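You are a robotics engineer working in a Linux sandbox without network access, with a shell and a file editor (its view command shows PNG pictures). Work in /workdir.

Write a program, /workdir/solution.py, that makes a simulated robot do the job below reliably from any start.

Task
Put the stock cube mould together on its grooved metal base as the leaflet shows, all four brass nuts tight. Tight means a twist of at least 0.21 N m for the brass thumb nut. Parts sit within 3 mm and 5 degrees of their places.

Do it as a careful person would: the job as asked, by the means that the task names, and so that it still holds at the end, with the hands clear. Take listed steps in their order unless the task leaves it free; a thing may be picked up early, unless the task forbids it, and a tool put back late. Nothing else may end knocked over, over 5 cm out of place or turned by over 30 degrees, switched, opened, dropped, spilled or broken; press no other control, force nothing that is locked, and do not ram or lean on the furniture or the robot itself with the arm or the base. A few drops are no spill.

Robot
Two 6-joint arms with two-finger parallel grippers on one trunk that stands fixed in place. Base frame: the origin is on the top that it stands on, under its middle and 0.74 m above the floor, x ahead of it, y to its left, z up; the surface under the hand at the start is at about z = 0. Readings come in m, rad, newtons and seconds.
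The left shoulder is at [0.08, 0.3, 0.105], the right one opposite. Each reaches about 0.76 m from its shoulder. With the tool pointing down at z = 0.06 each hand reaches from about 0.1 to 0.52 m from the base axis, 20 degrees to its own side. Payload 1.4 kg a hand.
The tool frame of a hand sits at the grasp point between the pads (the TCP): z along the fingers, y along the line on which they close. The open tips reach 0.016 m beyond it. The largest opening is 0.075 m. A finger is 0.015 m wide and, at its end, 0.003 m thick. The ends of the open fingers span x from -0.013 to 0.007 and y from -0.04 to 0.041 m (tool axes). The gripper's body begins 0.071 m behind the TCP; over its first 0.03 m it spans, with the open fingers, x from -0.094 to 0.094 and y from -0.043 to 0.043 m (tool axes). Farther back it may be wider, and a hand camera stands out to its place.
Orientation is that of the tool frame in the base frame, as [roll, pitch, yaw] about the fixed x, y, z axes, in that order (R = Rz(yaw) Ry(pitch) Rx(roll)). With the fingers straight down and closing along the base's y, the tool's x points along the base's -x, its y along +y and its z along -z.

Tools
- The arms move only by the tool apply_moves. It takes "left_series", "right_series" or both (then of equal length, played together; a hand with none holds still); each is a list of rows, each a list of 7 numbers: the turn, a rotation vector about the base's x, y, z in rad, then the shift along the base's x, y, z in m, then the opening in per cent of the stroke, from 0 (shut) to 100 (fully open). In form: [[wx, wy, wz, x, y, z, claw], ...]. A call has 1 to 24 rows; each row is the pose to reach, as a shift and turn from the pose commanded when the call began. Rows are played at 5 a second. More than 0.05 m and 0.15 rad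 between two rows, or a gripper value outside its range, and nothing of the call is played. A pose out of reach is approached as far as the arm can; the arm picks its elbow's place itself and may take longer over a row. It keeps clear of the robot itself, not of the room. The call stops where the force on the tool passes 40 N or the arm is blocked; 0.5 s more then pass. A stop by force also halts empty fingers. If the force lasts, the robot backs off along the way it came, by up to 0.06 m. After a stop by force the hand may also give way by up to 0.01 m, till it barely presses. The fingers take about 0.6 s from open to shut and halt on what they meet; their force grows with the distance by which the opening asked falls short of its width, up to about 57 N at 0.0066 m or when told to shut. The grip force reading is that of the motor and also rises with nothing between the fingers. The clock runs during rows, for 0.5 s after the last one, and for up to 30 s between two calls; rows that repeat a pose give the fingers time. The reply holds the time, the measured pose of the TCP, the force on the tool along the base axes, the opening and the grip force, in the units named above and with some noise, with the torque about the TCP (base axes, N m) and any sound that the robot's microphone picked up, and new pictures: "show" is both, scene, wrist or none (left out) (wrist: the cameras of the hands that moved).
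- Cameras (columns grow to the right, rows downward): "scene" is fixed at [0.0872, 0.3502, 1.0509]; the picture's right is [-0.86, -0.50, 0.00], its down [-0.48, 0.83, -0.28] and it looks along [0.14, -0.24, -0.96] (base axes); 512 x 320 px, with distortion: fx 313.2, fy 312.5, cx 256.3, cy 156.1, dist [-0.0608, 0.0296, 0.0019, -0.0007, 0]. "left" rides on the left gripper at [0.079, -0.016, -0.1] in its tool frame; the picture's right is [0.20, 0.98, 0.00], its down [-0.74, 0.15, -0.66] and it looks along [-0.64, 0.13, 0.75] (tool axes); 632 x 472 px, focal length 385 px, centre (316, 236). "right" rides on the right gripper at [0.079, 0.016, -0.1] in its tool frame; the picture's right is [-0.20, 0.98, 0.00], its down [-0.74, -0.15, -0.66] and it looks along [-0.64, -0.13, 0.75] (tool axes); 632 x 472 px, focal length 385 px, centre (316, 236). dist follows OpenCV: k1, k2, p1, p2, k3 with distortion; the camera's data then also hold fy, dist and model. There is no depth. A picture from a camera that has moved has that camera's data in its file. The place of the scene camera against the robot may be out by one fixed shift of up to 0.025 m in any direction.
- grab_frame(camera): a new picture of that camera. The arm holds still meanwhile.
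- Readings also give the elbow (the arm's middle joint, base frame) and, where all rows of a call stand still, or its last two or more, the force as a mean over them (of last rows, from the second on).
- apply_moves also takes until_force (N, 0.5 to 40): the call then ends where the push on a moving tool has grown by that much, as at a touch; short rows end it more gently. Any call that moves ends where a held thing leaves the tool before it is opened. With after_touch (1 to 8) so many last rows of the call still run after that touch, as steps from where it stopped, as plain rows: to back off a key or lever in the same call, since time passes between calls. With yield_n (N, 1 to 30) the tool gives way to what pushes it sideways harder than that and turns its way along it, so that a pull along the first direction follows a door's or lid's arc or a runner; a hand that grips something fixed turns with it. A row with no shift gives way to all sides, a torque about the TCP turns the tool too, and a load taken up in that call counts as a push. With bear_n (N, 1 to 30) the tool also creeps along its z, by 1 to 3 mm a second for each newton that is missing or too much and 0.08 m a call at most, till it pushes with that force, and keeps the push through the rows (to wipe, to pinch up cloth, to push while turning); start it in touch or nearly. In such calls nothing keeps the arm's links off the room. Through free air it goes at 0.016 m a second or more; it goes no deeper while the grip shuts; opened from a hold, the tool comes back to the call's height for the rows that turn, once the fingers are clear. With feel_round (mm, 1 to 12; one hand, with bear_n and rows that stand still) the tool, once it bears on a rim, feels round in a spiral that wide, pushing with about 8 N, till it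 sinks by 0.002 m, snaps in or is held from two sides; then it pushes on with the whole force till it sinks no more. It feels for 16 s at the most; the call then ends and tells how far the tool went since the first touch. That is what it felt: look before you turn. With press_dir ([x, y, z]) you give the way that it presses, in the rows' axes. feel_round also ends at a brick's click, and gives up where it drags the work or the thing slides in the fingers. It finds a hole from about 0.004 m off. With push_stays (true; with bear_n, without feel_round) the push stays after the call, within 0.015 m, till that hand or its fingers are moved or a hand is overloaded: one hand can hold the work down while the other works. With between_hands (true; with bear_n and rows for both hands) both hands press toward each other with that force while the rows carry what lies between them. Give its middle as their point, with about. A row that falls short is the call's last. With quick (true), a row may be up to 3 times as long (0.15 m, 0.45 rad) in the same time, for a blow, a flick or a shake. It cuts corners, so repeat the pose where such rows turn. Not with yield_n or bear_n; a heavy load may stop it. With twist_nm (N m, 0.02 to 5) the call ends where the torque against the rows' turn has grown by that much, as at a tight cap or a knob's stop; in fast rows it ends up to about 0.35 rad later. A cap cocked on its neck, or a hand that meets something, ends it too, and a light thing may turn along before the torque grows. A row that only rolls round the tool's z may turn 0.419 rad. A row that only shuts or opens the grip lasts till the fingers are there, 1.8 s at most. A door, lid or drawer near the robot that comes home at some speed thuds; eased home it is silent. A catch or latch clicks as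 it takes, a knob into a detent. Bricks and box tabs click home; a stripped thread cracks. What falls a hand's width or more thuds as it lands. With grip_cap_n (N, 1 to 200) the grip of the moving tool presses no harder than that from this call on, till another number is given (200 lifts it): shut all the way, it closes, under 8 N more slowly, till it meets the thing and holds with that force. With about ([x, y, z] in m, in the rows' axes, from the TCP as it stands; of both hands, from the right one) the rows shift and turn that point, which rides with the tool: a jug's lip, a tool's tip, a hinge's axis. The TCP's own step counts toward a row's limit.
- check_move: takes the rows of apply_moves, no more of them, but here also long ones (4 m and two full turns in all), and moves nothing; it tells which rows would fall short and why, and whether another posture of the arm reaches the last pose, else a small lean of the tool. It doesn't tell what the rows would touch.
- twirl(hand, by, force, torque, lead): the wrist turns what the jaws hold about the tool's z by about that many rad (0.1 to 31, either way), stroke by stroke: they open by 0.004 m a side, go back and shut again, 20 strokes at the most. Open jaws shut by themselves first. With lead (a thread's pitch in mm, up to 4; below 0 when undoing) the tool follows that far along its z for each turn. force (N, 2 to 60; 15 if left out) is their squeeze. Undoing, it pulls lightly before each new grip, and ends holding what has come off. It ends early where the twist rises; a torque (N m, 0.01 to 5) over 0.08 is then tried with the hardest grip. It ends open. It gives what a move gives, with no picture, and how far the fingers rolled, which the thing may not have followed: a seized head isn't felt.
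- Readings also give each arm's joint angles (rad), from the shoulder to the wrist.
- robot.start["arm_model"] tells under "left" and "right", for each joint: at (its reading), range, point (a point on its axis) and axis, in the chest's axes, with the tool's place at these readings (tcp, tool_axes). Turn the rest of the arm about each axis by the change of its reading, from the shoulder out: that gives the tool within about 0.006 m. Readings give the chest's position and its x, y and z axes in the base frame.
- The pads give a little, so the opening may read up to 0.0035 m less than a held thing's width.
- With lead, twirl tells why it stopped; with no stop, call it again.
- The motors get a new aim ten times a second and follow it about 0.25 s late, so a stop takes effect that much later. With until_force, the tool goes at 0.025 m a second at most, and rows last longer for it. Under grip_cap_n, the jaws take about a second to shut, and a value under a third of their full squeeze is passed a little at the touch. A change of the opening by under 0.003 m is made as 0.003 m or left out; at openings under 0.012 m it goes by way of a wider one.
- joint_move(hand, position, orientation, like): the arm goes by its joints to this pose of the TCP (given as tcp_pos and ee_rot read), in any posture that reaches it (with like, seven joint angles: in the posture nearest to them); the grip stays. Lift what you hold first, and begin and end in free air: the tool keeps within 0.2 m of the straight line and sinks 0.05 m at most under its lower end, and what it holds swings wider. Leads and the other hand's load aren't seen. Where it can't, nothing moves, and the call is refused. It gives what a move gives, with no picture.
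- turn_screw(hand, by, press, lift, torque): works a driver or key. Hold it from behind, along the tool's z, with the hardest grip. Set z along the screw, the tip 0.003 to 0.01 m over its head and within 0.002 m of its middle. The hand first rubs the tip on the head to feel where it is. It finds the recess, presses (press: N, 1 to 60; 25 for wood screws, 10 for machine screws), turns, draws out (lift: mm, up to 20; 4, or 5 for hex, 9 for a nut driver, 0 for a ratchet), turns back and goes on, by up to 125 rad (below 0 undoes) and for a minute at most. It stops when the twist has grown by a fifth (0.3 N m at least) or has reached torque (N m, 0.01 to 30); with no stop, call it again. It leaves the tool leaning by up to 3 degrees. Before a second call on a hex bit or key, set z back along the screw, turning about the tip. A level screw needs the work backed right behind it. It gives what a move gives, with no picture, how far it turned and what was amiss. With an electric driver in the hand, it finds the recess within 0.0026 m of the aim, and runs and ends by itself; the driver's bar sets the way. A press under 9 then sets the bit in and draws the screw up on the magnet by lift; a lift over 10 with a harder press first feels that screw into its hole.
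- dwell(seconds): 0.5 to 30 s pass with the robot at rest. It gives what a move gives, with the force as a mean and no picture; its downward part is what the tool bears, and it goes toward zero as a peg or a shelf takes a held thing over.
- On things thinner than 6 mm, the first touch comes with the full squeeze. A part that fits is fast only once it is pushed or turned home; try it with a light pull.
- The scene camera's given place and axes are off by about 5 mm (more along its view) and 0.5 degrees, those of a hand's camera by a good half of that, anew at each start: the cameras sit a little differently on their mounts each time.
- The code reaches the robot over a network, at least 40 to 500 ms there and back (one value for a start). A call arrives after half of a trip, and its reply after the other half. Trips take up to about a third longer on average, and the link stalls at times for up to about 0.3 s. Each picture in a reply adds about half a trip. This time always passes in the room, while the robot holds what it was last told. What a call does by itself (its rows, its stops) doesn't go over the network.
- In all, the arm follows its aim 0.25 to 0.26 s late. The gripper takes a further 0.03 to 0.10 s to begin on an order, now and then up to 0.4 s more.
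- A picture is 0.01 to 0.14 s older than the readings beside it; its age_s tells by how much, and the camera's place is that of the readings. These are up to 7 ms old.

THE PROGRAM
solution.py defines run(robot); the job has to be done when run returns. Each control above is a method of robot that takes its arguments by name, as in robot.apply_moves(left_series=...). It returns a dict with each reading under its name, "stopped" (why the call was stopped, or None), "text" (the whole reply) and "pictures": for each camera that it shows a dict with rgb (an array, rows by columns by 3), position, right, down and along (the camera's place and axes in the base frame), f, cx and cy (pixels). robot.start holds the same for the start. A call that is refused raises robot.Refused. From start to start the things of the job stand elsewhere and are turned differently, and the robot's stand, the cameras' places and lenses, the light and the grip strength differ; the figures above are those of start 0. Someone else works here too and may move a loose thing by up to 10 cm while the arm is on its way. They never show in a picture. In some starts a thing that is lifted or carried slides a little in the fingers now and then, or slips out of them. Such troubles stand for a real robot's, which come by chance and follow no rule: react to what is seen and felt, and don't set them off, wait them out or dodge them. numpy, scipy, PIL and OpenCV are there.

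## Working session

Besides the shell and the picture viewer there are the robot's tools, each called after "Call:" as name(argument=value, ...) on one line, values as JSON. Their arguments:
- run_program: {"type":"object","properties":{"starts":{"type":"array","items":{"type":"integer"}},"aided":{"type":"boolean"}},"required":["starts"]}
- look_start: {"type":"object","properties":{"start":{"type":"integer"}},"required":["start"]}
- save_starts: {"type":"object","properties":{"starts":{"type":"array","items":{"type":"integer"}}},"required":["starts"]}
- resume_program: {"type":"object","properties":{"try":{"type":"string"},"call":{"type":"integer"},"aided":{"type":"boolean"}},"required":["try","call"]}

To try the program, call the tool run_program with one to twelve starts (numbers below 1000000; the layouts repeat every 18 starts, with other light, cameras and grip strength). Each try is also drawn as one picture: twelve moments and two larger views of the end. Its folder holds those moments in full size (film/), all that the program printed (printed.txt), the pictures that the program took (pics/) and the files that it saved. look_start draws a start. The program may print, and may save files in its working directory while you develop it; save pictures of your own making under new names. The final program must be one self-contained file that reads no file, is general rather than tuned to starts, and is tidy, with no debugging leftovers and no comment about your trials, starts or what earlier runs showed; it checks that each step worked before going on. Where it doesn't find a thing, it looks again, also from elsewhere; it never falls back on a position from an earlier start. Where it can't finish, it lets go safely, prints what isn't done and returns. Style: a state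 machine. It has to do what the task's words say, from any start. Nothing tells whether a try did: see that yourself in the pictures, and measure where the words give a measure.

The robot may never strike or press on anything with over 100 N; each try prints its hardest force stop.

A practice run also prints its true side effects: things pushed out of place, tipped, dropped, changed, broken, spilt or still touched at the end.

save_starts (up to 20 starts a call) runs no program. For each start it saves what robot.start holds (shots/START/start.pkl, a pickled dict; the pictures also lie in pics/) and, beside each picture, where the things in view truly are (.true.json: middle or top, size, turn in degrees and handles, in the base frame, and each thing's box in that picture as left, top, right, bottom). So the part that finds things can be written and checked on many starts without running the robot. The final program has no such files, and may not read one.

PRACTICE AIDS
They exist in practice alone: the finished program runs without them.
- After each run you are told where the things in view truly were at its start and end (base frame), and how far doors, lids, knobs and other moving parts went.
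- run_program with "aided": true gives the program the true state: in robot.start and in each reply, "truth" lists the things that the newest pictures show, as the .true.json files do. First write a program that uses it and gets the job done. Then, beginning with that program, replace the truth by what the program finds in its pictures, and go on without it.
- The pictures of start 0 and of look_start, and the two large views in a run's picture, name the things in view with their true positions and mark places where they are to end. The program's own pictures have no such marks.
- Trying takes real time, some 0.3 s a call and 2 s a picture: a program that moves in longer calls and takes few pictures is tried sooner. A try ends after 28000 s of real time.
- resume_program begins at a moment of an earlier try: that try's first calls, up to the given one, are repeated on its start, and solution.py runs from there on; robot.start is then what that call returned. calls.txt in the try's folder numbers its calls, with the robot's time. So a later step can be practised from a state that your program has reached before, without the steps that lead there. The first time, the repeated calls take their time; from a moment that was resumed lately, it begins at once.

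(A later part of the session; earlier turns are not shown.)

```bash
cd /workdir && cat src/40_arm.py src/55_hunt.py
```

```text
# ----------------------------------------------------------------------------------------------
# The arms: kinematics, their errors, and the moves that the robot is asked for
# ----------------------------------------------------------------------------------------------

JOINTS = [0, 1, 3, 4, 5, 6]
STROKE = 0.075
FLIP = np.diag([-1.0, 1.0, -1.0])
# For each joint: how far its command must lead to overcome friction, its backlash (rad), its spring (N m / rad).
DEAD_BAND = np.array([0.006, 0.0115, 0.0095, 0.0105, 0.01, 0.0065])
BACKLASH = np.array([0.0023, 0.0, 0.0, 0.0007, 0.002, 0.0007])
STIFFNESS = np.array([90.0, 95.0, 95.0, 10.0, 11.0, 10.0])
PLAY = spread(0.0012, 0.004)
PARKED = 1.35


def row_between(A, B, claw):
    return [*turn_of(B[:3, :3] @ A[:3, :3].T).tolist(), *(B[:3, 3] - A[:3, 3]).tolist(), float(claw)]


class Chain:
    """A turning base, three pitch joints in one plane, a sideways wrist and a roll."""

    def __init__(self, start, side):
        model = start["arm_model"][side]
        q, self.range = np.array(model["at"])[JOINTS], np.array(model["range"])[JOINTS]
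        point, axis = np.array(model["point"])[JOINTS] + start["chest position"], np.array(model["axis"])[JOINTS]
        self.foot = point[0] * (1, 1, 0)
        self.sign = np.sign(axis[0, 2])
        outward = np.cross(axis[1], EZ)
        wrist = point[4] + axis[4] * (axis[4] @ (point[5] - point[4]))
        plane = np.array([[(p - self.foot) @ outward, p[2]] for p in (point[1], point[2], point[3], wrist)])
        links = np.diff(plane, axis=0)
        self.shoulder, self.lengths = plane[0], np.linalg.norm(links, axis=1)
        self.bends = wrap(np.arctan2(links[:, 0], links[:, 1]) - np.cumsum(q[1:4]))
        self.reach = np.array(model["tool_axes"]) @ (np.array(model["tcp"]) + start["chest position"] - wrist)

    def forward(self, q):
        """The tool's pose, and a point on and the direction of each joint's axis."""
        heading = turn(EZ * self.sign * q[0])
        angles = np.cumsum(q[1:4]) + self.bends
        plane = np.cumsum(np.r_[[self.shoulder], np.c_[np.sin(angles), np.cos(angles)] * self.lengths[:, None]], 0)
        points = self.foot + plane[:, :1] * heading[:, 0] + plane[:, 1:] * EZ
        pitched = heading @ turn(EY * (q[1:4].sum() - np.pi))
        leaned = pitched @ turn(-EX * self.sign * (q[4] - np.pi / 2))
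        R = leaned @ turn(-EZ * self.sign * q[5]) @ FLIP
        axes = np.array([EZ * self.sign, *[heading[:, 1]] * 3, -self.sign * pitched[:, 0], -self.sign * leaned[:, 2]])
        return pose(R, points[3] + R @ self.reach), np.r_[[self.foot], points, points[3:]], axes

    def tool(self, q):
        return self.forward(q)[0]

    def solve(self, T):
        """The joint angles for a tool pose; out of reach, the elbow comes out straight."""
        wrist = T[:3, 3] - T[:3, :3] @ self.reach - self.foot
        heading = np.arctan2(wrist[1], wrist[0])
        R = turn(-EZ * heading) @ T[:3, :3] @ FLIP
        pitch, lean, roll = np.arctan2(R[0, 2], R[2, 2]), -np.arcsin(np.clip(R[1, 2], -1, 1)), np.arctan2(R[1, 0], R[1, 1])
        last = pitch + np.pi + self.bends[2]
        span = np.array([np.hypot(wrist[0], wrist[1]), wrist[2]]) - self.shoulder
        span -= self.lengths[2] * np.array([np.sin(last), np.cos(last)])
        upper, lower = self.lengths[:2]
        cosine = (span @ span - upper ** 2 - lower ** 2) / (2 * upper * lower)
        elbow = np.arccos(np.clip(cosine, -1, 1))
        first = np.arctan2(span[0], span[1]) - np.arctan2(lower * np.sin(elbow), upper + lower * np.cos(elbow))
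        q1 = first - self.bends[0]
        q2 = first + elbow - self.bends[1] - q1
        return np.array([self.sign * heading, q1, q2, pitch + np.pi - q1 - q2, np.pi / 2 - self.sign * lean, -self.sign * roll])

    def room(self, q):
        """The least angle that any joint has left, with a straight elbow counted as a limit."""
        return min((q - self.range[:, 0]).min(), (self.range[:, 1] - q).min(), (q[2] + self.bends[1] - self.bends[0] - 0.3) / 2)


class Hand:
    """One arm: where its tool truly is, as far as the filter knows, and how to send it somewhere."""

    def __init__(self, robot, belief, side):
        self.robot, self.belief, self.side = robot, belief, side
        self.chain = Chain(robot.start, side)
        self.outward = 1 if side == "left" else -1
        # Joint offsets (6), the stand's pose (6), sag of four joints (4), passing play at the tool (6).
        self.errors = np.zeros(22)
        self.states = belief.enrol(self, 22)
        self.play_states = slice(self.states.stop - 6, self.states.stop)
        offsets, sags = (0.012, 0.015, 0.025, 0.04, 0.04, 0.045), (0.028, 0.03, 0.04, 0.03)
        belief.reset(self.states, np.r_[offsets, spread(0.004, 0.015), sags, PLAY])
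        self.q, self.slack, self.friction = None, np.zeros(6), np.ones(6)
        self.held = self.grip = self.picture = None
        self.read(robot.start)
        self.command, self.claw = self.motors, 100.0
        self.camera = Frame(belief)
        self.camera.put(self, inverse(self.reading) @ Picture(robot.start["pictures"][side]).place, spread(0.0025, 0.004))
        self.fingers = Frame(belief)
        self.fingers.put(self, np.eye(4), spread(0.0001, 0.001))

    def nudge(self, change):
        self.errors = self.errors + change

    def save(self):
        return self.errors.copy()

    def restore(self, errors):
        self.errors = errors.copy()

    def loosen(self, deviation):
        self.belief.covariance[self.play_states, self.play_states] += np.diag(deviation ** 2)

    def levers(self, q):
        """For joints 1 to 4, about how hard the arm's weight turns them."""
        T, points, axes = self.chain.forward(q)
        weight = (points[4] + T[:3, 3]) / 2
        return np.cross(weight - points[1:5], axes[1:5])[:, 2] - (0.3, 0.2, 0, 0)

    def bent(self, q):
        return q + self.errors[:6] + np.r_[0, self.errors[12:16] * self.levers(q), 0]

    def stand(self):
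        foot = pose(np.eye(3), self.chain.foot)
        return foot @ step(self.errors[6:12]) @ inverse(foot)

    def pose_at(self, q):
        return self.stand() @ self.chain.tool(self.bent(q)) @ step(self.errors[16:])

    def pose(self):
        return self.pose_at(self.q)

    def sensitivity(self):
        _, points, axes = self.chain.forward(self.bent(self.q))
        joints = adjoint(self.stand()) @ np.c_[np.cross(points, axes), axes].T
        twists = np.zeros((6, STATES))
        twists[:, self.states] = np.c_[joints, adjoint(pose(np.eye(3), self.chain.foot)),
                                       joints[:, 1:5] * self.levers(self.q), adjoint(self.pose())]
        return twists

    def solve(self, T):
        """The joint readings at which the tool truly is at T, and the room that the joints have there."""
        bent = self.chain.solve(inverse(self.stand()) @ T @ inverse(step(self.errors[16:])))
        q = 2 * bent - self.bent(bent - self.errors[:6]) - self.errors[:6]
        return q, self.chain.room(q)

    def fade(self, kept):
        """Keeps only a share of what is known about the play at the tool."""
        play, covariance = self.play_states, self.belief.covariance
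        self.errors[16:] *= kept
        covariance[play, :] *= kept
        covariance[:, play] *= kept
        covariance[play, play] += np.diag((1 - kept ** 2) * PLAY ** 2)

    def recall(self, q):
        """Thinks of the arm as standing at other readings, to study a picture that was taken there."""
        if q is not self.q:
            self.q = q
            self.fade(0.0)

    def read(self, reply):
        """Takes in the readings of a reply. The play at the tool changes as the arm moves."""
        side = self.side
        reading = pose(Rotation.from_euler("xyz", reply[side + "_ee_rot"]).as_matrix(), reply[side + "_tcp_pos"])
        self.motors = (self.chain.solve(reading) + np.array(reply[side + "_joint angles"])[JOINTS]) / 2
        if self.q is None:
            self.q = self.motors
        else:
            self.q = np.clip(self.q, self.motors - BACKLASH, self.motors + BACKLASH)
            moved = twist_of(inverse(self.reading) @ reading)
            self.fade(np.exp(-np.linalg.norm(moved[:3]) / 0.04 - np.linalg.norm(moved[3:]) / 0.3 - 0.15))
        self.reading, self.opening = reading, reply[side + "_opening"]
        self.force, self.torque = np.array(reply[side + "_force"]), np.array(reply[side + "_ft_torque"])

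    def play(self, changes, claws=None, touch=False, speed=1.0, **options):
        """Plays changes of the joint commands, in as many rows as they need."""
        start, command = self.q, self.command
        limits = self.chain.range + (0.012, -0.012)
        changes = [np.clip(command + change, *limits.T) - command for change in changes]
        rows = [(command, self.chain.tool(command), self.claw)]
        for change, claw in zip(changes, claws or [self.claw] * len(changes)):
            before = rows[-1]
            for count in itertools.count(1):
                postures = np.linspace(before[0], command + change, count + 1)[1:]
                poses = [before[1], *map(self.chain.tool, postures)]
                gaps = np.array([twist_of(inverse(A) @ B) for A, B in zip(poses, poses[1:])])
                if max(np.linalg.norm(gaps[:, :3], axis=1).max() / 0.047, np.linalg.norm(gaps[:, 3:], axis=1).max() / 0.14,
                       np.abs(postures[0] - before[0]).max() / 0.2) < speed:
                    break
            rows += [(q, T, claw) for q, T in zip(postures, poses[1:])]
        if np.abs(rows[-1][0] - rows[-2][0]).max() > 0.06:
            rows.append(rows[-1])
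        if speed > 1:
            options["quick"] = True
        while len(rows) > 1:
            series = [row_between(rows[0][1], T, claw) for _, T, claw in rows[1:25]]
            reply = self.robot.apply_moves(**{self.side + "_series": series}, **options)
            self.read(reply)
            rows = rows[len(series):]
            self.command, _, self.claw = rows[0]
            short = next((why for what, why in reply.items() if "out of reach" in what), None)
            if reply["stopped"] or short:
                ends = np.where(self.motors < self.chain.range.mean(1), *self.chain.range.T)
                self.command = np.where(np.abs(ends - self.motors) < 0.03, ends, self.motors) if short else self.motors
                self.slack = self.command - self.motors
                raise (Setback if reply["stopped"] else OutOfReach)(f"{self.side} arm: {reply['stopped'] or short}")
        self.note_slack(start, changes, touch)
        if not touch and np.abs(self.command - self.q - self.slack).max() > 0.035 and np.linalg.norm(self.force) > 12:
            self.slack = self.command - self.q
            self.relax()
            raise Setback(f"the {self.side} arm has met something")

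    def note_slack(self, start, changes, touch):
        """Keeps track of how far each command now leads its joint, and learns the dead bands."""
        steps = np.diff([np.zeros(6), *changes], axis=0)
        last = np.zeros(6)
        for one in steps:
            last = np.where(one * last >= 0, last + one, np.where(np.abs(one) > 0.002, one, last))
        way, band, steady = np.sign(last), self.dead_band(self.q), np.abs(changes[-1] - last) < 0.002
        driven = ((np.abs(last) > 2.3 * band) | steady & ((self.q - start) * way > 0.003)) & (not touch)
        self.q = np.where(driven, self.motors - way * BACKLASH, self.q)
        grown = changes[-1] - (self.q - start)
        if np.abs(changes[-1]).max() < 0.4 and (np.abs(self.slack) < 1.5 * band).all():
            turned = driven & steady & (self.slack * way < -0.85 * band)
            self.friction += 0.15 * turned * (np.clip(self.friction * np.abs(grown) / band / 2, 0.4, 2.2) - self.friction)
        self.slack = self.slack + grown
        if not touch:
            self.slack = np.where(driven, way * band, np.clip(self.slack, -1.4 * band, 1.4 * band))

    def dead_band(self, q):
        """How far each command has to lead before its joint moves; the shoulder sticks more at long reach."""
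        return DEAD_BAND * self.friction * (1, 1 + 1.8 * self.levers(q)[0], 1, 1, 1, 1)

    def follow(self, path, claws=None, pushes=None, **options):
        """Goes through these joint readings; each command leads by what the joint's friction swallows.

        With pushes (a force at the tool for each row, base axes) it also leads by what the springs give.
        """
        changes, before, band = [], self.q, self.dead_band(path[-1])
        slack = np.clip(self.slack, -band, band)
        for k, q in enumerate(path):
            way = q - before
            slack = np.where(np.abs(way) > 0.0015, np.sign(way) * band, slack)
            spring = 0.0
            if pushes is not None:
                T, points, axes = self.chain.forward(q)
                spring = np.cross(axes, T[:3, 3] - points) @ pushes[k] / STIFFNESS
            changes.append(q - self.q + slack + spring - self.slack)
            before = np.where(np.abs(way) > 0.0015, q, before)
        self.play(changes, claws, **options)

    def relax(self):
        """Takes back whatever push the arm has built up."""
        self.follow([self.q], touch=True)

    def trace(self, poses, **options):
        self.follow([self.posture(T) for T in poses], **options)

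    def posture(self, T):
        """The joint readings for a pose; the tool leans outward or inward about its point if only that reaches it."""
        out = (T[:3, 3] - self.chain.foot) * (1, 1, 0)
        axis = np.cross(out, EZ) / np.linalg.norm(out)
        for lean in sorted(np.arange(45, -30 if np.linalg.norm(out) < 0.25 else -1, -1) * 0.02, key=abs):
            q, _ = self.solve(pose(turn(axis * lean) @ T[:3, :3], T[:3, 3]))
            roll = np.clip(q[5], *(self.chain.range[5] + (0.035, -0.035)))
            if abs(roll - q[5]) < 0.15 and self.chain.room(np.r_[q[:5], roll]) > 0.03:
                return np.r_[q[:5], roll]
        raise OutOfReach(f"the {self.side} arm can't reach {T[:3, 3].round(3)}")

    def leeway(self, q):
        """About how far the gripper is from where the robot would halt it, for coming near a foot, an arm or the mast."""
        T, joints, _ = self.chain.forward(q)
        body, rail, camera = apply(T, [(-0.02, 0, -0.052), (-0.043, 0, -0.122), (0.087, -0.02 * self.outward, -0.145)])
        x, y, z = np.r_[body[0], abs(body[1]), body[2]] - np.abs(self.chain.foot)
        upper, lens = joints[2] - joints[1], camera - joints[1]
        return min(np.linalg.norm((x, max(0.0, abs(y) - 0.065), z - 0.05)) - 0.095, np.linalg.norm((x, y, z - 0.107)) - 0.114,
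                   np.linalg.norm(lens - upper * np.clip(lens @ upper / (upper @ upper), 0, 1)) - 0.068,
                   np.linalg.norm(rail[:2] - self.chain.foot[:2] * (1, -1)) - 0.135,
                   np.linalg.norm(body[:2]) - 0.1, np.linalg.norm(camera[:2]) - 0.05)

    def clear_of_robot(self, T):
        """A pose moved sideways to where the tool can swing freely."""
        for post, radius in ((self.chain.foot, 0.15), (self.chain.foot * (1, -1, 1), 0.2), (np.zeros(3), 0.15)):
            out = (T[:3, 3] - post) * (1, 1, 0)
            T = shifted(T, out * max(0.0, radius / np.linalg.norm(out) - 1))
        return T

    def barred(self, T):
        """Whether the robot says that it would halt this arm on the last of its way down to a pose, or just beside it."""
        above = self.posture(self.clear_of_robot(raised(T, 0.1)))
        stops = [raised(T, 0.05), *(shifted(T, 0.005 * (side - EZ)) for side in (EX, EY, -EX, -EY))]
        postures = [*np.linspace(self.q, above, 11)[1:], *map(self.posture, stops)]
        here = self.chain.tool(self.command)
        series = [row_between(here, self.chain.tool(q), 60.0) for q in postures]
        text = self.robot.check_move(**{self.side + "_series": series})["text"]
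        return any(f"row {row}: the arm would meet the robot's body" in text for row in range(11, len(series) + 1))

    def line(self, goal, pace=0.03):
        """Poses along the straight way from here to a goal."""
        here = self.pose()
        shift, spin = goal[:3, 3] - here[:3, 3], turn_of(goal[:3, :3] @ here[:3, :3].T)
        count = int(max(np.linalg.norm(shift) / pace, np.linalg.norm(spin) / 0.13)) + 1
        return [pose(turn(spin * k / count) @ here[:3, :3], here[:3, 3] + shift * k / count) for k in range(1, count + 1)]

    def go(self, goal, pace=0.025, **options):
        self.trace(self.line(goal, pace), **options)

    def points(self, opening=None):
        return gripper_points(self.claw * STROKE / 100 if opening is None else opening, self.camera.local[:3, 3])

    def loaded_points(self):
        if self.held is None:
            return self.points()
        return np.r_[self.points(self.opening), apply(self.held.local, self.held.shape.outline())]

    def miss(self, goal):
        """Shift and turn (base axes) that are still missing to a pose."""
        here = self.pose()
        return np.r_[goal[:3, 3] - here[:3, 3], turn_of(goal[:3, :3] @ here[:3, :3].T)]

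    def settle(self, goal, side=0.001, height=0.0015, lean=0.015, yaw=0.008, tries=3):
        """Corrects the pose until it is within these bounds of the goal; gives the number of moves made."""
        goal, bounds = self.pose_at(self.posture(goal)), np.array([side, side, height, lean, lean, yaw])
        for done in range(tries):
            miss = self.miss(goal)
            if (np.abs(miss) < bounds).all():
                return done
            T, points, axes = self.chain.forward(self.q)
            slopes = np.c_[np.cross(axes, T[:3, 3] - points), axes].T / bounds[:, None]
            options, leads = [], self.slack / self.dead_band(self.q)
            for moving in itertools.product((False, True), repeat=6):
                change = np.zeros(6)
                if any(moving):
                    change[list(moving)] = np.linalg.lstsq(slopes[:, list(moving)], miss / bounds, rcond=None)[0]
                reverses = np.abs(np.sign(change) - leads) * moving
                cost = np.sum((miss / bounds - slopes @ change) ** 2) + 0.15 * sum(moving) + 0.1 * reverses.sum()
                options.append((cost, change))
            change = min(options, key=lambda option: option[0])[1]
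            if not change.any():
                return done
            self.follow([np.clip(self.q + change, *self.chain.range.T)])
        return tries

    def stance(self, heading, radius=0.14, spin=0.0):
        """A pose high over the table, at a heading counted from straight ahead toward the arm's own side."""
        heading *= self.outward
        return tool_down(self.chain.foot + (radius * np.cos(heading), radius * np.sin(heading), 0.15), heading + spin)

    def parked(self):
        return raised(self.stance(PARKED, 0.22), 0.06)

    def heading_to(self, T):
        return np.arctan2(T[1, 3] - self.chain.foot[1], T[0, 3] - self.chain.foot[0])

    def open_to(self, width, rows=1, **options):
        claw = float(np.clip(100 * width / STROKE, 0, 100))
        self.play([np.zeros(6)] * rows, [claw] * rows, touch=True, **options)

    def look(self):
        """A new picture of the hand's camera, with the gripper taken out of it."""
        reply = self.robot.apply_moves(**{self.side + "_series": [[0.0] * 6 + [self.claw]]}, show="wrist")
        before = self.q
        self.read(reply)
        self.slack = self.slack - (self.q - before)
        picture = self.picture = Picture(reply["pictures"][self.side])
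        picture.free[int(0.82 * picture.height):] = 0
        for hull in finger_hulls(self.opening):
            picture.block(apply(inverse(self.camera.local), hull), 5)
        return picture

    def calibrate(self, data):
        """Finds the camera's place on the hand from the fingers in its picture."""
        picture = Picture(data)
        self.fingers.shape = fingers_shape(self.opening)
        self.belief.observe(picture, self.camera, [self.fingers], [[self.fingers]])


# ----------------------------------------------------------------------------------------------
# Hunting for a part that may have fallen any way up, onto anything
# ----------------------------------------------------------------------------------------------

def overturned(shape, T):
    """The pose in which a part fills the same room upside down."""
    return T @ pose(turn(EX * np.pi), EZ * shape.size[2])


def plainest(kind, T):
    """Of the poses in which a part looks the same: a bar's with its top up, a nut's with its y level."""
    if kind == "nut":
        return flat(*T[:3, 3], np.arctan2(T[1, 2], T[0, 2])) @ pose(turn(EY * tilt_of(T)), 0)
    return overturned(SHAPES[kind], T) if kind == "bar" and T[2, 2] < 0 else T


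class Hunt:
    """Scores many poses against the edges that no known part accounts for. Poses are turns and middles here."""

    def __init__(self, room, shape):
        belief = self.belief = room.belief
        self.shape, self.shots = shape, []
        self.open_ground = 1 - cv2.dilate(np.uint8(room.heights > 0.03), disc(0.03))
        self.middle = EZ * shape.size[2] / 2
        self.rows = shape.edges[np.linspace(0, len(shape.edges) - 1, 70).astype(int)]
        self.rows[:, :3] -= self.middle
        low, high = shape.solids[0]
        self.spots = belief.random.uniform(0.9 * low + 0.1 * high, 0.1 * low + 0.9 * high, (12, 3)) - self.middle

    def add(self, picture, camera, parts):
        """Adds a picture that shows these known parts."""
        explained = np.zeros_like(picture.free)
        if parts:
            fit = Fit(self.belief, picture, camera, parts, np.zeros(STATES))
            points, directions = fit.placed(np.array(fit.seen))
            ends = np.stack([picture.pixels(points + reach * directions) for reach in (-0.002, 0.002)], 1)
            cv2.polylines(explained, list(ends.round().astype(np.int32)), False, 1, 4)
        self.shots.append((picture, inverse(camera.pose()), picture.edge_distances(explained)))

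    def relief(self):
        """How high the known parts stand over each cell."""
        heights = np.zeros(CELLS.shape[:2], np.float32)
        boxes = [apply(part.pose(), list(itertools.product(*solid.T)))
                 for part in self.belief.known() for solid in part.shape.solids]
        for corners in sorted(boxes, key=lambda corners: corners[:, 2].max()):
            cv2.fillConvexPoly(heights, cv2.convexHull(np.int32(np.c_[cells_of(corners)[::-1]])), corners[:, 2].max())
        return heights

    def scatter(self, places, relief):
        """Random poses in which the part would rest at these places."""
        random, count = self.belief.random, len(places)
        rolls, yaws = random.uniform(0, 2 * np.pi, (2, count))
        rolls -= (random.random(count) < 0.6) * (rolls % (np.pi / 2))
        points = self.rows[:, :3] @ Rotation.from_euler("xz", np.c_[rolls, yaws]).as_matrix().transpose(0, 2, 1)
        lifts = relief[cells_of((points[..., :2] + places[:, None]).reshape(-1, 2))].reshape(count, -1) - points[..., 2]
        pitches = np.linspace(-0.8, 0.8, 13) * np.abs(np.linspace(-0.8, 0.8, 13))
        heights = np.array([(lifts + self.rows[:, 0] * np.tan(pitch)).max(1) for pitch in pitches])
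        return Rotation.from_euler("xyz", np.c_[rolls, pitches[heights.argmin(0)], yaws]).as_matrix(), np.c_[places, heights.min(0)]

    def merit(self, turns, middles, width):
        """From 0 to 1: how well the part's edges and its colour show at each pose. It can't be in the table or the leaflet."""
        possible = (middles[:, 2] + (turns[:, 2] @ self.rows[:, :3].T).min(1) > -0.006) * self.open_ground[cells_of(middles)]
        sums = np.zeros((4, len(turns)))
        for picture, into, distances in self.shots:
            axes, shifts = (into[:3, :3] @ turns).transpose(0, 2, 1), apply(into, middles)[:, None]
            points = self.rows[:, :3] @ axes + shifts
            facing = np.minimum(*[(self.rows[:, k:k + 3] @ axes * points).sum(2) for k in (6, 9)]) < 0
            pixels = picture.pixels(points)
            along = picture.pixels(points + 1e-3 * self.rows[:, 3:6] @ axes) - pixels
            shown = picture.lookup(picture.free, pixels) * facing * self.rows[:, 12]
            hits = picture.hits(distances, pixels, np.arctan2(along[..., 0], -along[..., 1]), width)
            shares = picture.lookup(picture.colours(), picture.pixels(self.spots @ axes + shifts)).sum(1, dtype=float)
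            sums += (hits * shown).sum(1), shown.sum(1), shares[:, self.shape.colour], shares.sum(1)
        return possible * sums[0] / (sums[1] + 15) * np.minimum(0.15 + 1.2 * sums[2] / (sums[3] + 1), 1)

    def likeliest(self, place, count):
        """The best few poses round a place that differ from each other."""
        random, relief, length = self.belief.random, self.relief(), self.shape.size[0]
        batches = [self.scatter(random.normal(place[:2, 3], width, (2000, 2)), relief) for width in np.linspace(0.02, 0.12, 30)]
        merits = np.concatenate([self.merit(*batch, 7.0) for batch in batches])
        turns, middles = (np.concatenate(half) for half in zip(*batches))
        for keep, width in zip(np.geomspace(700, 40, 14).astype(int), np.geomspace(7, 2, 14)):
            best, size = np.argsort(-merits)[:keep], 2400 // keep
            noise = random.normal(size=(keep, size, 6)) * np.linspace(0, 1, size)[:, None]
            noise = noise.reshape(-1, 6) * spread(0.0006, (0.04, 0.0012 / length, 0.0012 / length)) * width
            turns = np.repeat(turns[best], size, 0) @ Rotation.from_rotvec(noise[:, 3:]).as_matrix()
            middles = np.repeat(middles[best], size, 0) + noise[:, :3] + turns[:, :, 0] * noise[::-1, :1] * length * 15
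            merits = self.merit(turns, middles, width)
            best = merits.reshape(keep, size).argmax(1) + np.arange(keep) * size
            turns, middles, merits = turns[best], middles[best], merits[best]
        found = []
        while len(found) < count and merits.max() > 0.15:
            R, middle = turns[merits.argmax()], middles[merits.argmax()]
            found.append(pose(R, middle - R @ self.middle))
            merits[(np.linalg.norm(middles - middle, axis=1) < 0.006) & (np.abs(turns[:, :, 2] @ R[:, 2]) > 0.95)] = 0
        return found

    def merit_of(self, T):
        return self.merit(T[None, :3, :3], apply(T, [self.middle]), 3.0)[0]
```

```bash
cd /workdir && cat src/60_plan.py src/74_fit.py
```

```text
# ----------------------------------------------------------------------------------------------
# Choosing the hand, the grip and the way
# ----------------------------------------------------------------------------------------------

TILTS = np.r_[0:0.65:0.1, -0.2, -0.4, -0.6]
YAWS = np.arange(12) * np.pi / 6
ON_ITS_SIDE = -EX * np.pi / 2
BEARABLE = 4.0
STAND_OFF = 0.1


class Grip:
    """A way to hold a part. Tips is the pose of the finger tips on it, with z toward where the hand comes from."""

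    def __init__(self, tips, tilt, width, opening, cost):
        self.tips, self.tilt, self.width, self.opening, self.cost = tips, tilt, width, opening, cost
        self.tool = tips @ tool_down((0, 0, 0), 0, tilt) @ flat(z=-FINGER_TIP)


def grips(tips, places, width, opening, cost=0.0, tilt_cost=0.5):
    return [Grip(tips @ flat(place), tilt, width, opening, cost + max(tilt_cost * tilt, -2 * tilt) + 12 * abs(place))
            for place in places for tilt in TILTS]


def side_grips(kind, place, depth):
    """Grips across the height of a part that lies on its side. They take it by an end, to leave room for the other hand."""
    _, width, height = SHAPES[kind].size
    face = pose(turn(-ON_ITS_SIDE), (0, depth - width / 2, height / 2))
    return [grip for yaw in (0, np.pi) for grip in grips(face @ flat(yaw=yaw), (place,), height, height + 0.013, -12 * place, 1.5)]


GRIPS = {"long slat": grips(flat(z=0.020), (0, -0.03, 0.03, -0.06, 0.06), 0.005, 0.018),
         "cross slat": grips(flat(z=0.019), (-0.002, -0.032, 0.028), 0.005, 0.016, tilt_cost=1.2),
         "lid": grips(flat(z=0.016), (0,), 0.0155, 0.034) + grips(flat(z=0.016, yaw=np.pi / 2), (0,), 0.047, 0.064, 1.0),
         "bar": grips(flat(z=0.004), (0, -0.025, 0.025, -0.05, 0.05), 0.024, 0.040),
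         "nut": grips(flat(z=0.005), (0,), 0.027, 0.042)}
SIDE_GRIPS = {"long slat": side_grips("long slat", 0.06, 0.0045), "cross slat": side_grips("cross slat", 0.052, 0.0045),
              "lid": [], "bar": side_grips("bar", 0.06, 0.016), "nut": []}
# The height over its seat at which each part is lined up.
GATES = {"long slat": 0.016, "cross slat": 0.034, "lid": 0.012, "bar": 0.030, "nut": 0.010}

# A pose on the base or in a rack, or on the table if the parent is None. Seats are the places of the leaflet.
Target = collections.namedtuple("Target", "parent local seat")
# The grip fits the part once the part's frame is turned by spin. A meeting is the pose at which the other hand offers it.
Plan = collections.namedtuple("Plan", "cost hand part meeting grip spin target")
MEETINGS = [flat(x, y, 0.17, yaw) @ pose(turn(EX * roll), 0)
            for x, y, yaw, roll in itertools.product((0.2, 0.28), (-0.05, 0.05), YAWS, (-1.0, -0.6))]


def where(target):
    return target.local if target.parent is None else target.parent.pose() @ target.local


def cheapest(plans):
    return min(plans, key=lambda plan: plan.cost, default=None)


def upright(T):
    return flat(*T[:3, 3], yaw_of(T))


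def attitude(part):
    """The pose in which a part is gripped; a slight lean is put down to the eye."""
    return upright(part.pose()) if part.seat is not None or tilt_of(part.pose()) < 0.06 else part.pose()


class Reach:
    """A hand on a part whose frame is turned by spin to suit it. The site is a target, a meeting, or None for where it is."""

    def __init__(self, hand, part, site, spin, tool, cost):
        self.hand, self.part, self.site, self.spin, self.tool, self.cost = hand, part, site, spin, tool, cost

    def allowed(self):
        with contextlib.suppress(OutOfReach):
            return self.tool is None or self.hand.leeway(self.hand.solve(self.tool)[0]) > 0.03 or not self.hand.barred(self.tool)


class Planner:
    def __init__(self, belief, hands, room):
        self.belief, self.hands, self.room = belief, hands, room
        self.mishaps = []

    def strain(self, hand, T, rise, opening, part, margin=0.04):
        """The cost of working at a tool pose and a little above it: it grows near joint limits and obstacles."""
        if np.linalg.norm(T[:2, 3] - hand.chain.foot[:2]) > 0.66:
            return np.inf
        q, room = hand.solve(T)
        if room > margin:
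            room = min(room, hand.solve(raised(T, rise))[1])
        if room <= margin:
            return np.inf
        outside = hand.points(opening)
        points = apply(T, outside)
        if points[:, 2].min() < -0.004:
            return np.inf
        gap, leeway = min(self.room.clearance(points, [part]), points[outside[:, 2] < -0.02, 2].min()), hand.leeway(q)
        if rise and leeway < 0.06:
            leeway = min(leeway, hand.leeway(hand.solve(raised(T, 0.05))[0]))
        return 0.03 / room + np.exp(-gap / 0.004) + 2.5 * np.exp(-leeway / 0.014)

    def aversion(self, hand, T):
        """The cost of going back to about where something went wrong."""
        twists = [twist_of(inverse(T) @ other) for culprit, other in self.mishaps if culprit is hand]
        return sum(1.5 * np.exp(-np.linalg.norm(twist[:3]) / 0.12 - np.linalg.norm(twist[3:]) / 0.6) for twist in twists)

    def reaches(self, part, sites, rise, ways):
        """For each way (a hand and a grip), the bearable reaches at some sites, which come with the part's pose there."""
        found = collections.defaultdict(list)
        for (hand, grip), (site, T) in itertools.product(ways, sites):
            round_from_above = part.kind == "nut" and tilt_of(T) < 0.3
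            for spin in hand.heading_to(T) - yaw_of(T) + np.arange(-1.8, 1.9, 0.45) if round_from_above else (0.0, np.pi):
                tool = T @ flat(yaw=spin) @ grip.tool
                cost = self.strain(hand, tool, rise, grip.opening, part)
                if cost < BEARABLE:
                    found[hand, grip].append(Reach(hand, part, site, spin, tool, cost + self.aversion(hand, tool)))
        return found

    def picks(self, part, choice=None):
        if (hand := part.parent) not in self.hands:
            return self.reaches(part, [(None, attitude(part))], 0.02, itertools.product(self.hands, choice or GRIPS[part.kind]))
        if hand.grip in SIDE_GRIPS[part.kind] and not choice:
            return self.takeovers(part, hand, hand.grip)
        return {(hand, hand.grip): [Reach(hand, part, None, 0.0, None, 0.0)]}

    def takeovers(self, part, giver, hold):
        """The reaches with which the other hand can take a part from the giver, each hand staying on its own side."""
        ways = [(hand, grip) for hand in self.hands for grip in GRIPS[part.kind] if hand is not giver and grip.tips[0, 3] > 0.02]
        found = collections.defaultdict(list)
        for meeting in MEETINGS:
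            offer = meeting @ hold.tool
            if offer[1, 2] * giver.outward < -0.3 and (cost := self.strain(giver, offer, 0.02, hold.opening, part, 0.1)) < 1:
                for way, reaches in self.reaches(part, [(meeting, meeting)], 0.04, ways).items():
                    for reach in reaches:
                        gap = np.linalg.norm(apply(reach.tool - offer, (-0.02, 0, -0.052))) - 0.145
                        if gap > 0 and reach.hand.solve(shifted(reach.tool, STAND_OFF * meeting[:3, 2]))[1] > 0.04:
                            reach.cost += cost + np.exp(-gap / 0.015)
                            found[way].append(reach)
        return found

    def places(self, part, targets, ways=None):
        rise = GATES[part.kind] if targets[0].seat else 0.015
        ways = itertools.product(self.hands, GRIPS[part.kind]) if ways is None else ways
        return self.reaches(part, [(target, where(target)) for target in targets], rise, ways)

    @staticmethod
    def join(picks, places, limit=np.inf):
        """The cheapest plan with the same hand and grip at both ends, if there is one under a limit."""
        pairs = [(way[1].cost + pick.cost + place.cost, way, pick, place)
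                 for way in picks for pick in picks[way] for place in places.get(way, ())]
        for cost, (hand, grip), pick, place in sorted(pairs, key=lambda pair: pair[0]):
            if cost < limit and pick.allowed and place.allowed:
                target = place.site._replace(local=place.site.local @ flat(yaw=place.spin))
                return Plan(cost, hand, pick.part, pick.site, grip, pick.spin, target)
        return None

    def slots(self, part):
        """The empty slots that a part fits into."""
        racks = self.belief.known("long rack", part.kind.replace("slat", "rack")) if part.kind.endswith("slat") else []
        return [Target(rack, flat(0, y, RACK_FLOOR), False) for rack in racks for y in rack.shape.slots
                if all(other is rack or abs(y - other.local[1, 3]) > 0.01 for other in self.belief.family(rack))]

    def spots(self, part, yaws, lean=(0, 0, 0)):
        """Targets on the bare table for a part that leans by a turn, those between the arms first."""
        rest = pose(turn(lean), 0)
        rest = raised(rest, -apply(rest, [(0, 0, 0), *part.shape.edges[:, :3]])[:, 2].min())
        points = itertools.product(np.arange(0.14, 0.45, 0.03), np.arange(-0.36, 0.37, 0.03))
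        for (x, y), yaw in itertools.product(sorted(points, key=lambda point: np.hypot(point[0] - 0.24, point[1])), yaws):
            if self.room.vacant(part, T := flat(x, y, 0, yaw) @ rest):
                yield Target(None, T, False)

    def stopovers(self, part):
        """Places where a part can be set down upright to be gripped anew."""
        return self.slots(part) if part.kind.endswith("slat") else self.spots(part, YAWS[:1 if part.kind == "nut" else 6])

    def put_down(self, part, picks):
        """The cheapest plan to one of the first few places within reach. A nut is righted as far as the wrist can rock."""
        if not picks:
            return None
        _, grip = next(iter(picks))
        if grip in SIDE_GRIPS[part.kind]:
            targets = self.spots(part, YAWS, ON_ITS_SIDE)
        elif grip in GRIPS[part.kind]:
            targets = self.stopovers(part)
        else:
            leans = np.maximum(tilt_of(grip.tips) - np.array([1.25, 1.0, 0.6]), 0)
            targets = (target for lean in leans for target in itertools.islice(self.spots(part, YAWS, EY * lean), 300))
        plans = (self.join(picks, self.places(part, [target], picks)) for target in itertools.islice(targets, 1000))
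        return cheapest(itertools.islice(filter(None, plans), 12))

    def plan(self, parts, seats):
        """The cheapest way to bring one of the parts to one of the seats, or to a stopover on the way."""
        picks, places = {part: self.picks(part) for part in parts}, self.places(parts[0], seats)
        parts = sorted(parts, key=lambda part: min((pick.cost for some in picks[part].values() for pick in some), default=np.inf))
        best, first = None, parts[0]
        for part in parts[1:]:
            best = self.join(picks[part], places, best.cost if best else np.inf) or best
        best = self.route(first, picks[first], places, best) if picks[first] else None
        if best or first.parent in self.hands:
            return best
        return self.tumble(first) if first.kind == "nut" else self.salvage(first, places)

    def route(self, part, picks, places, best=None):
        """Improves on the best plan so far, if need be by way of a stopover."""
        best = self.join(picks, places, best.cost if best else np.inf) or best
        if best is None or best.cost > BEARABLE:
            for count, stop in enumerate(itertools.islice(self.stopovers(part), 60)):
                there, limit = self.places(part, [stop]), best.cost - 1 if best else np.inf
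                first = self.join(picks, there, limit)
                if first and (second := self.join(there, places, limit - first.cost)):
                    best = first._replace(cost=first.cost + second.cost + 1)
                if best and count >= 10:
                    break
        return best

    def salvage(self, part, places):
        """A plan to pick up a part that lies on its side: for the other hand to take over, or else to lay it between the arms."""
        picks, plans, tried = self.picks(part, SIDE_GRIPS[part.kind]), [], collections.Counter()
        options = [(grip.cost + reach.cost, hand, grip, reach) for (hand, grip), reaches in picks.items() for reach in reaches]
        for cost, hand, grip, reach in sorted(options, key=lambda option: option[0]):
            tried[hand] += 1
            if tried[hand] <= (4 if plans else 8) and reach.allowed:
                if rest := self.route(part, self.takeovers(part, hand, grip), places):
                    plans.append(Plan(cost + rest.cost, hand, part, None, grip, reach.spin, rest.target))
        return cheapest(plans) or self.put_down(part, picks)

    def tumble(self, nut):
        """A plan to set a fallen nut down turned toward upright. Its y has to be level."""
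        tips = flat(z=0.011) @ pose(turn(-EY * tilt_of(nut.pose())), 0) @ flat(z=-0.004)
        choice = [grip for yaw in (0, np.pi) for grip in grips(tips @ flat(yaw=yaw), (0,), 0.027, 0.042)]
        return self.put_down(nut, self.picks(nut, choice))

    def aside(self, part):
        """A plan to set a held part down anywhere safe."""
        return self.put_down(part, self.picks(part, [part.parent.grip]))

    def strokes(self, nut):
        """The hand, its grip and the run of yaws (clockwise) that turn a nut on its stud farthest at a time."""
        options = []
        for hand, grip in itertools.product(self.hands, GRIPS["nut"]):
            run, heading = [], hand.heading_to(nut.pose())
            cost = 2.5 * abs(grip.tilt) + self.aversion(hand, flat(*nut.pose()[:3, 3], heading) @ grip.tool)
            for yaw in heading + np.arange(2.4, -2.41, -0.1):
                fine = self.strain(hand, flat(*nut.pose()[:3, 3], yaw) @ grip.tool, 0.003, grip.opening, nut, 0.07) < 0.9
                run = run + [yaw] if fine else []
                if len(run) > 6:
                    options.append((min(0.1 * len(run), 3.3) - cost - 0.01 * abs(len(run) - 33), hand, grip, np.array(run)))
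        if not options:
            raise Setback("no hand can turn this nut")
        return max(options, key=lambda option: option[0])[1:]


# ----------------------------------------------------------------------------------------------
# Putting a held part into its place
# ----------------------------------------------------------------------------------------------

class Fitting:
    def __init__(self, bench, plan):
        self.bench, self.hand, self.part, self.target = bench, plan.hand, plan.part, plan.target
        self.gate = GATES[self.part.kind] if self.target.seat else 0.016
        self.slotted = self.part.kind == "long slat" or self.part.kind == "cross slat" and not self.target.seat
        self.pitch = 0.004 / (self.part.shape.size[0] / 2)

    def goal(self, z, x=0.0, y=0.0, yaw=0.0, pitch=0.0):
        """The tool pose that has the part this far off its target."""
        return raised(where(self.target) @ flat(x, y, 0, yaw) @ pose(turn(-EY * pitch), 0) @ inverse(self.part.local), z)

    def height(self):
        return astray(self.part, self.target)[1]

    def interlocked(self):
        """Whether a cross slat is so deep in the long slats that it could drag them out with it."""
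        if self.part.kind != "cross slat" or not self.target.seat or self.target.parent.local is None:
            return False
        sideways, upward = astray(self.part, self.target)
        return sideways < 0.012 and upward < 0.02

    def look(self):
        self.bench.watch(self.hand, self.target.parent, may_hide=self.target.parent if self.part.kind == "lid" else None)

    def carry(self):
        """Lifts the part and brings it over its target. The lid hides the base, so that is first seen from two sides."""
        bench, hand = self.bench, self.hand
        bench.rise(hand)
        bench.watch(hand, None)
        if self.part.kind == "lid" and self.target.seat:
            for spin in (0.9, -0.9):
                bench.travel(hand, shifted(self.goal(0.05), turn(EZ * (spin + yaw_of(self.goal(0)))) @ (-0.07, 0, 0)))
                bench.watch(hand, self.target.parent)
        bench.travel(hand, self.goal(self.gate + 0.03))
        self.look()

    def fit(self):
        hand, drift = self.hand, 0.0
        if self.target.parent is None:
            hand.go(self.goal(self.gate))
            hand.go(self.goal(-0.002), 0.005, touch=True)
            return
        ready = (self.gate, 0.003, 0, 0, self.pitch) if self.slotted else (self.gate,)
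        for attempt in range(4):
            if not self.interlocked():
                hand.go(self.goal(*ready))
                self.bench.aim(hand, lambda: self.goal(*ready), self.look, 3, side=0.001, height=0.0015 if self.slotted else 0.0025)
            elif attempt > 1:
                break
            if self.slotted:
                self.slot_in(drift)
            else:
                self.ease_in(0.5 + 0.5 * attempt)
            self.look()
            if self.height() < HOME[self.part.kind]:
                if self.part.kind == "lid" and apart(self.part.pose(), where(self.target)) > 0.0009:
                    self.bench.aim(hand, lambda: self.goal(0.002), self.look, 3, side=0.0006, height=0.001, lean=0.01)
                return
            drift = np.clip(drift + 0.7 * (inverse(where(self.target)) @ self.part.pose())[1, 3], -0.003, 0.003)
        raise Setback(f"the {self.part.kind} doesn't go home")

    def slot_in(self, drift):
        """Feels a slat's near end into its slot, draws it up against the slot's end, and lets the rest down."""
        pitch = self.pitch
        path = [(0.012, 0.003, 0, pitch)] + [(0.008, 0.003, yaw, pitch) for yaw in (0, 0.012, 0.025, 0, -0.012, -0.025, -0.012, 0)]
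        pushes = [(0, 0, 0)] * 2 + [(0, 0, -1)] * 7
        path += [(0.006, 0, 0, pitch), (0.005, 0, 0, 0.8 * pitch), (0.004, 0, 0, 0.4 * pitch)]
        pushes += [(-1.5, 0, -1), (-2.5, 0, -1), (-2.5, 0, -1)]
        for k, yaw in enumerate((0, 0.012, 0, -0.012, 0, 0.015, 0, -0.015, 0, 0)):
            path.append((max(0.0, 0.003 - 0.001 * k), 0, yaw, 0))
            pushes.append((-2.0 * (k < 5), 0, -2))
        poses = [self.goal(z, x, -drift, yaw, slope) for z, x, yaw, slope in path]
        self.hand.trace(poses, pushes=np.array(pushes) @ where(self.target)[:3, :3].T, touch=True)

    def ease_in(self, sway):
        """Lets the part down in short steps that steer it back over its seat, and wriggles it where it catches."""
        hand, catches = self.hand, 0
        if self.height() > self.gate - 0.003:
            hand.go(self.goal(self.gate - 0.004))
            hand.settle(self.goal((inverse(where(self.target)) @ self.part.pose())[2, 3]), side=0.0012, height=0.002, tries=2)
        for count in range(1, 16):
            before = self.height()
            hand.trace([self.goal(max(before - drop, -0.001)) for drop in (0.0025, 0.005)], touch=True)
            if self.height() < 0.0015:
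                return
            caught = self.height() > before - 0.0012
            if caught or count % 3 == 2:
                self.look()
            if caught:
                if catches == 3 or catches and self.height() < HOME[self.part.kind]:
                    return
                catches += 1
                self.wriggle(sway + 0.5 * catches)

    def wriggle(self, sway):
        """Presses the part down lightly while it sways round its place; a slat between notches only sways lengthwise."""
        height, angles = self.height(), np.arange(20) * np.pi / 4
        across = not (self.part.kind == "cross slat" and height < 0.022)
        size = np.interp(angles, (0, 2 * np.pi, 3.5 * np.pi, angles[-1]), (0.4, 1, 1, 0))
        heights = np.interp(angles, (0, 3 * np.pi), (height, max(0.0, height - 0.004)))
        rounds = np.c_[np.cos(angles), across * np.sin(angles), across * np.sin(1.5 * angles)] * size[:, None]
        poses = [self.goal(z, *offset) for z, offset in zip(heights, rounds * (0.0015, 0.0015, 0.012))]
        self.hand.trace(poses, pushes=(rounds * (sway, sway, 0) - EZ) @ where(self.target)[:3, :3].T, touch=True)

    def release(self):
        hand, part, target = self.hand, self.part, self.target
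        hand.relax()
        local = inverse(target.parent.pose()) @ part.pose() if target.seat and self.height() > HOME[part.kind] else target.local
        hand.open_to(hand.grip.opening, 2)
        hand.held = None
        doubt = spread((0.0015, 0.0015, 0.002), (0.03, 0.02, 0.015)) if target.parent else lying(0.004, 0.04)
        part.put(target.parent, local, doubt)
        hand.go(raised(hand.pose(), 0.035), 0.012)

    def inspect(self):
        """Makes sure that the part sits in its target after it was let go."""
        bench, hand, part, target = self.bench, self.hand, self.part, self.target
        if part.kind == "lid":
            for _, view in bench.vantages(part.pose(), 0.13, hands=[hand])[:1]:
                bench.travel(hand, view)
        doubt = spread((0.003, 0.003, 0.007), (0.08, 0.05, 0.03)) if target.parent else lying(0.01, 0.1)
        seen = tilt_of(target.local) < 0.1 and bench.sight(hand, part, alone=[part], doubts=[{part: doubt}])
        if not seen or target.parent and not is_home(part, target):
            raise Lost(part)
        if target.parent:
            lodge(part, target.parent, target.local)
```

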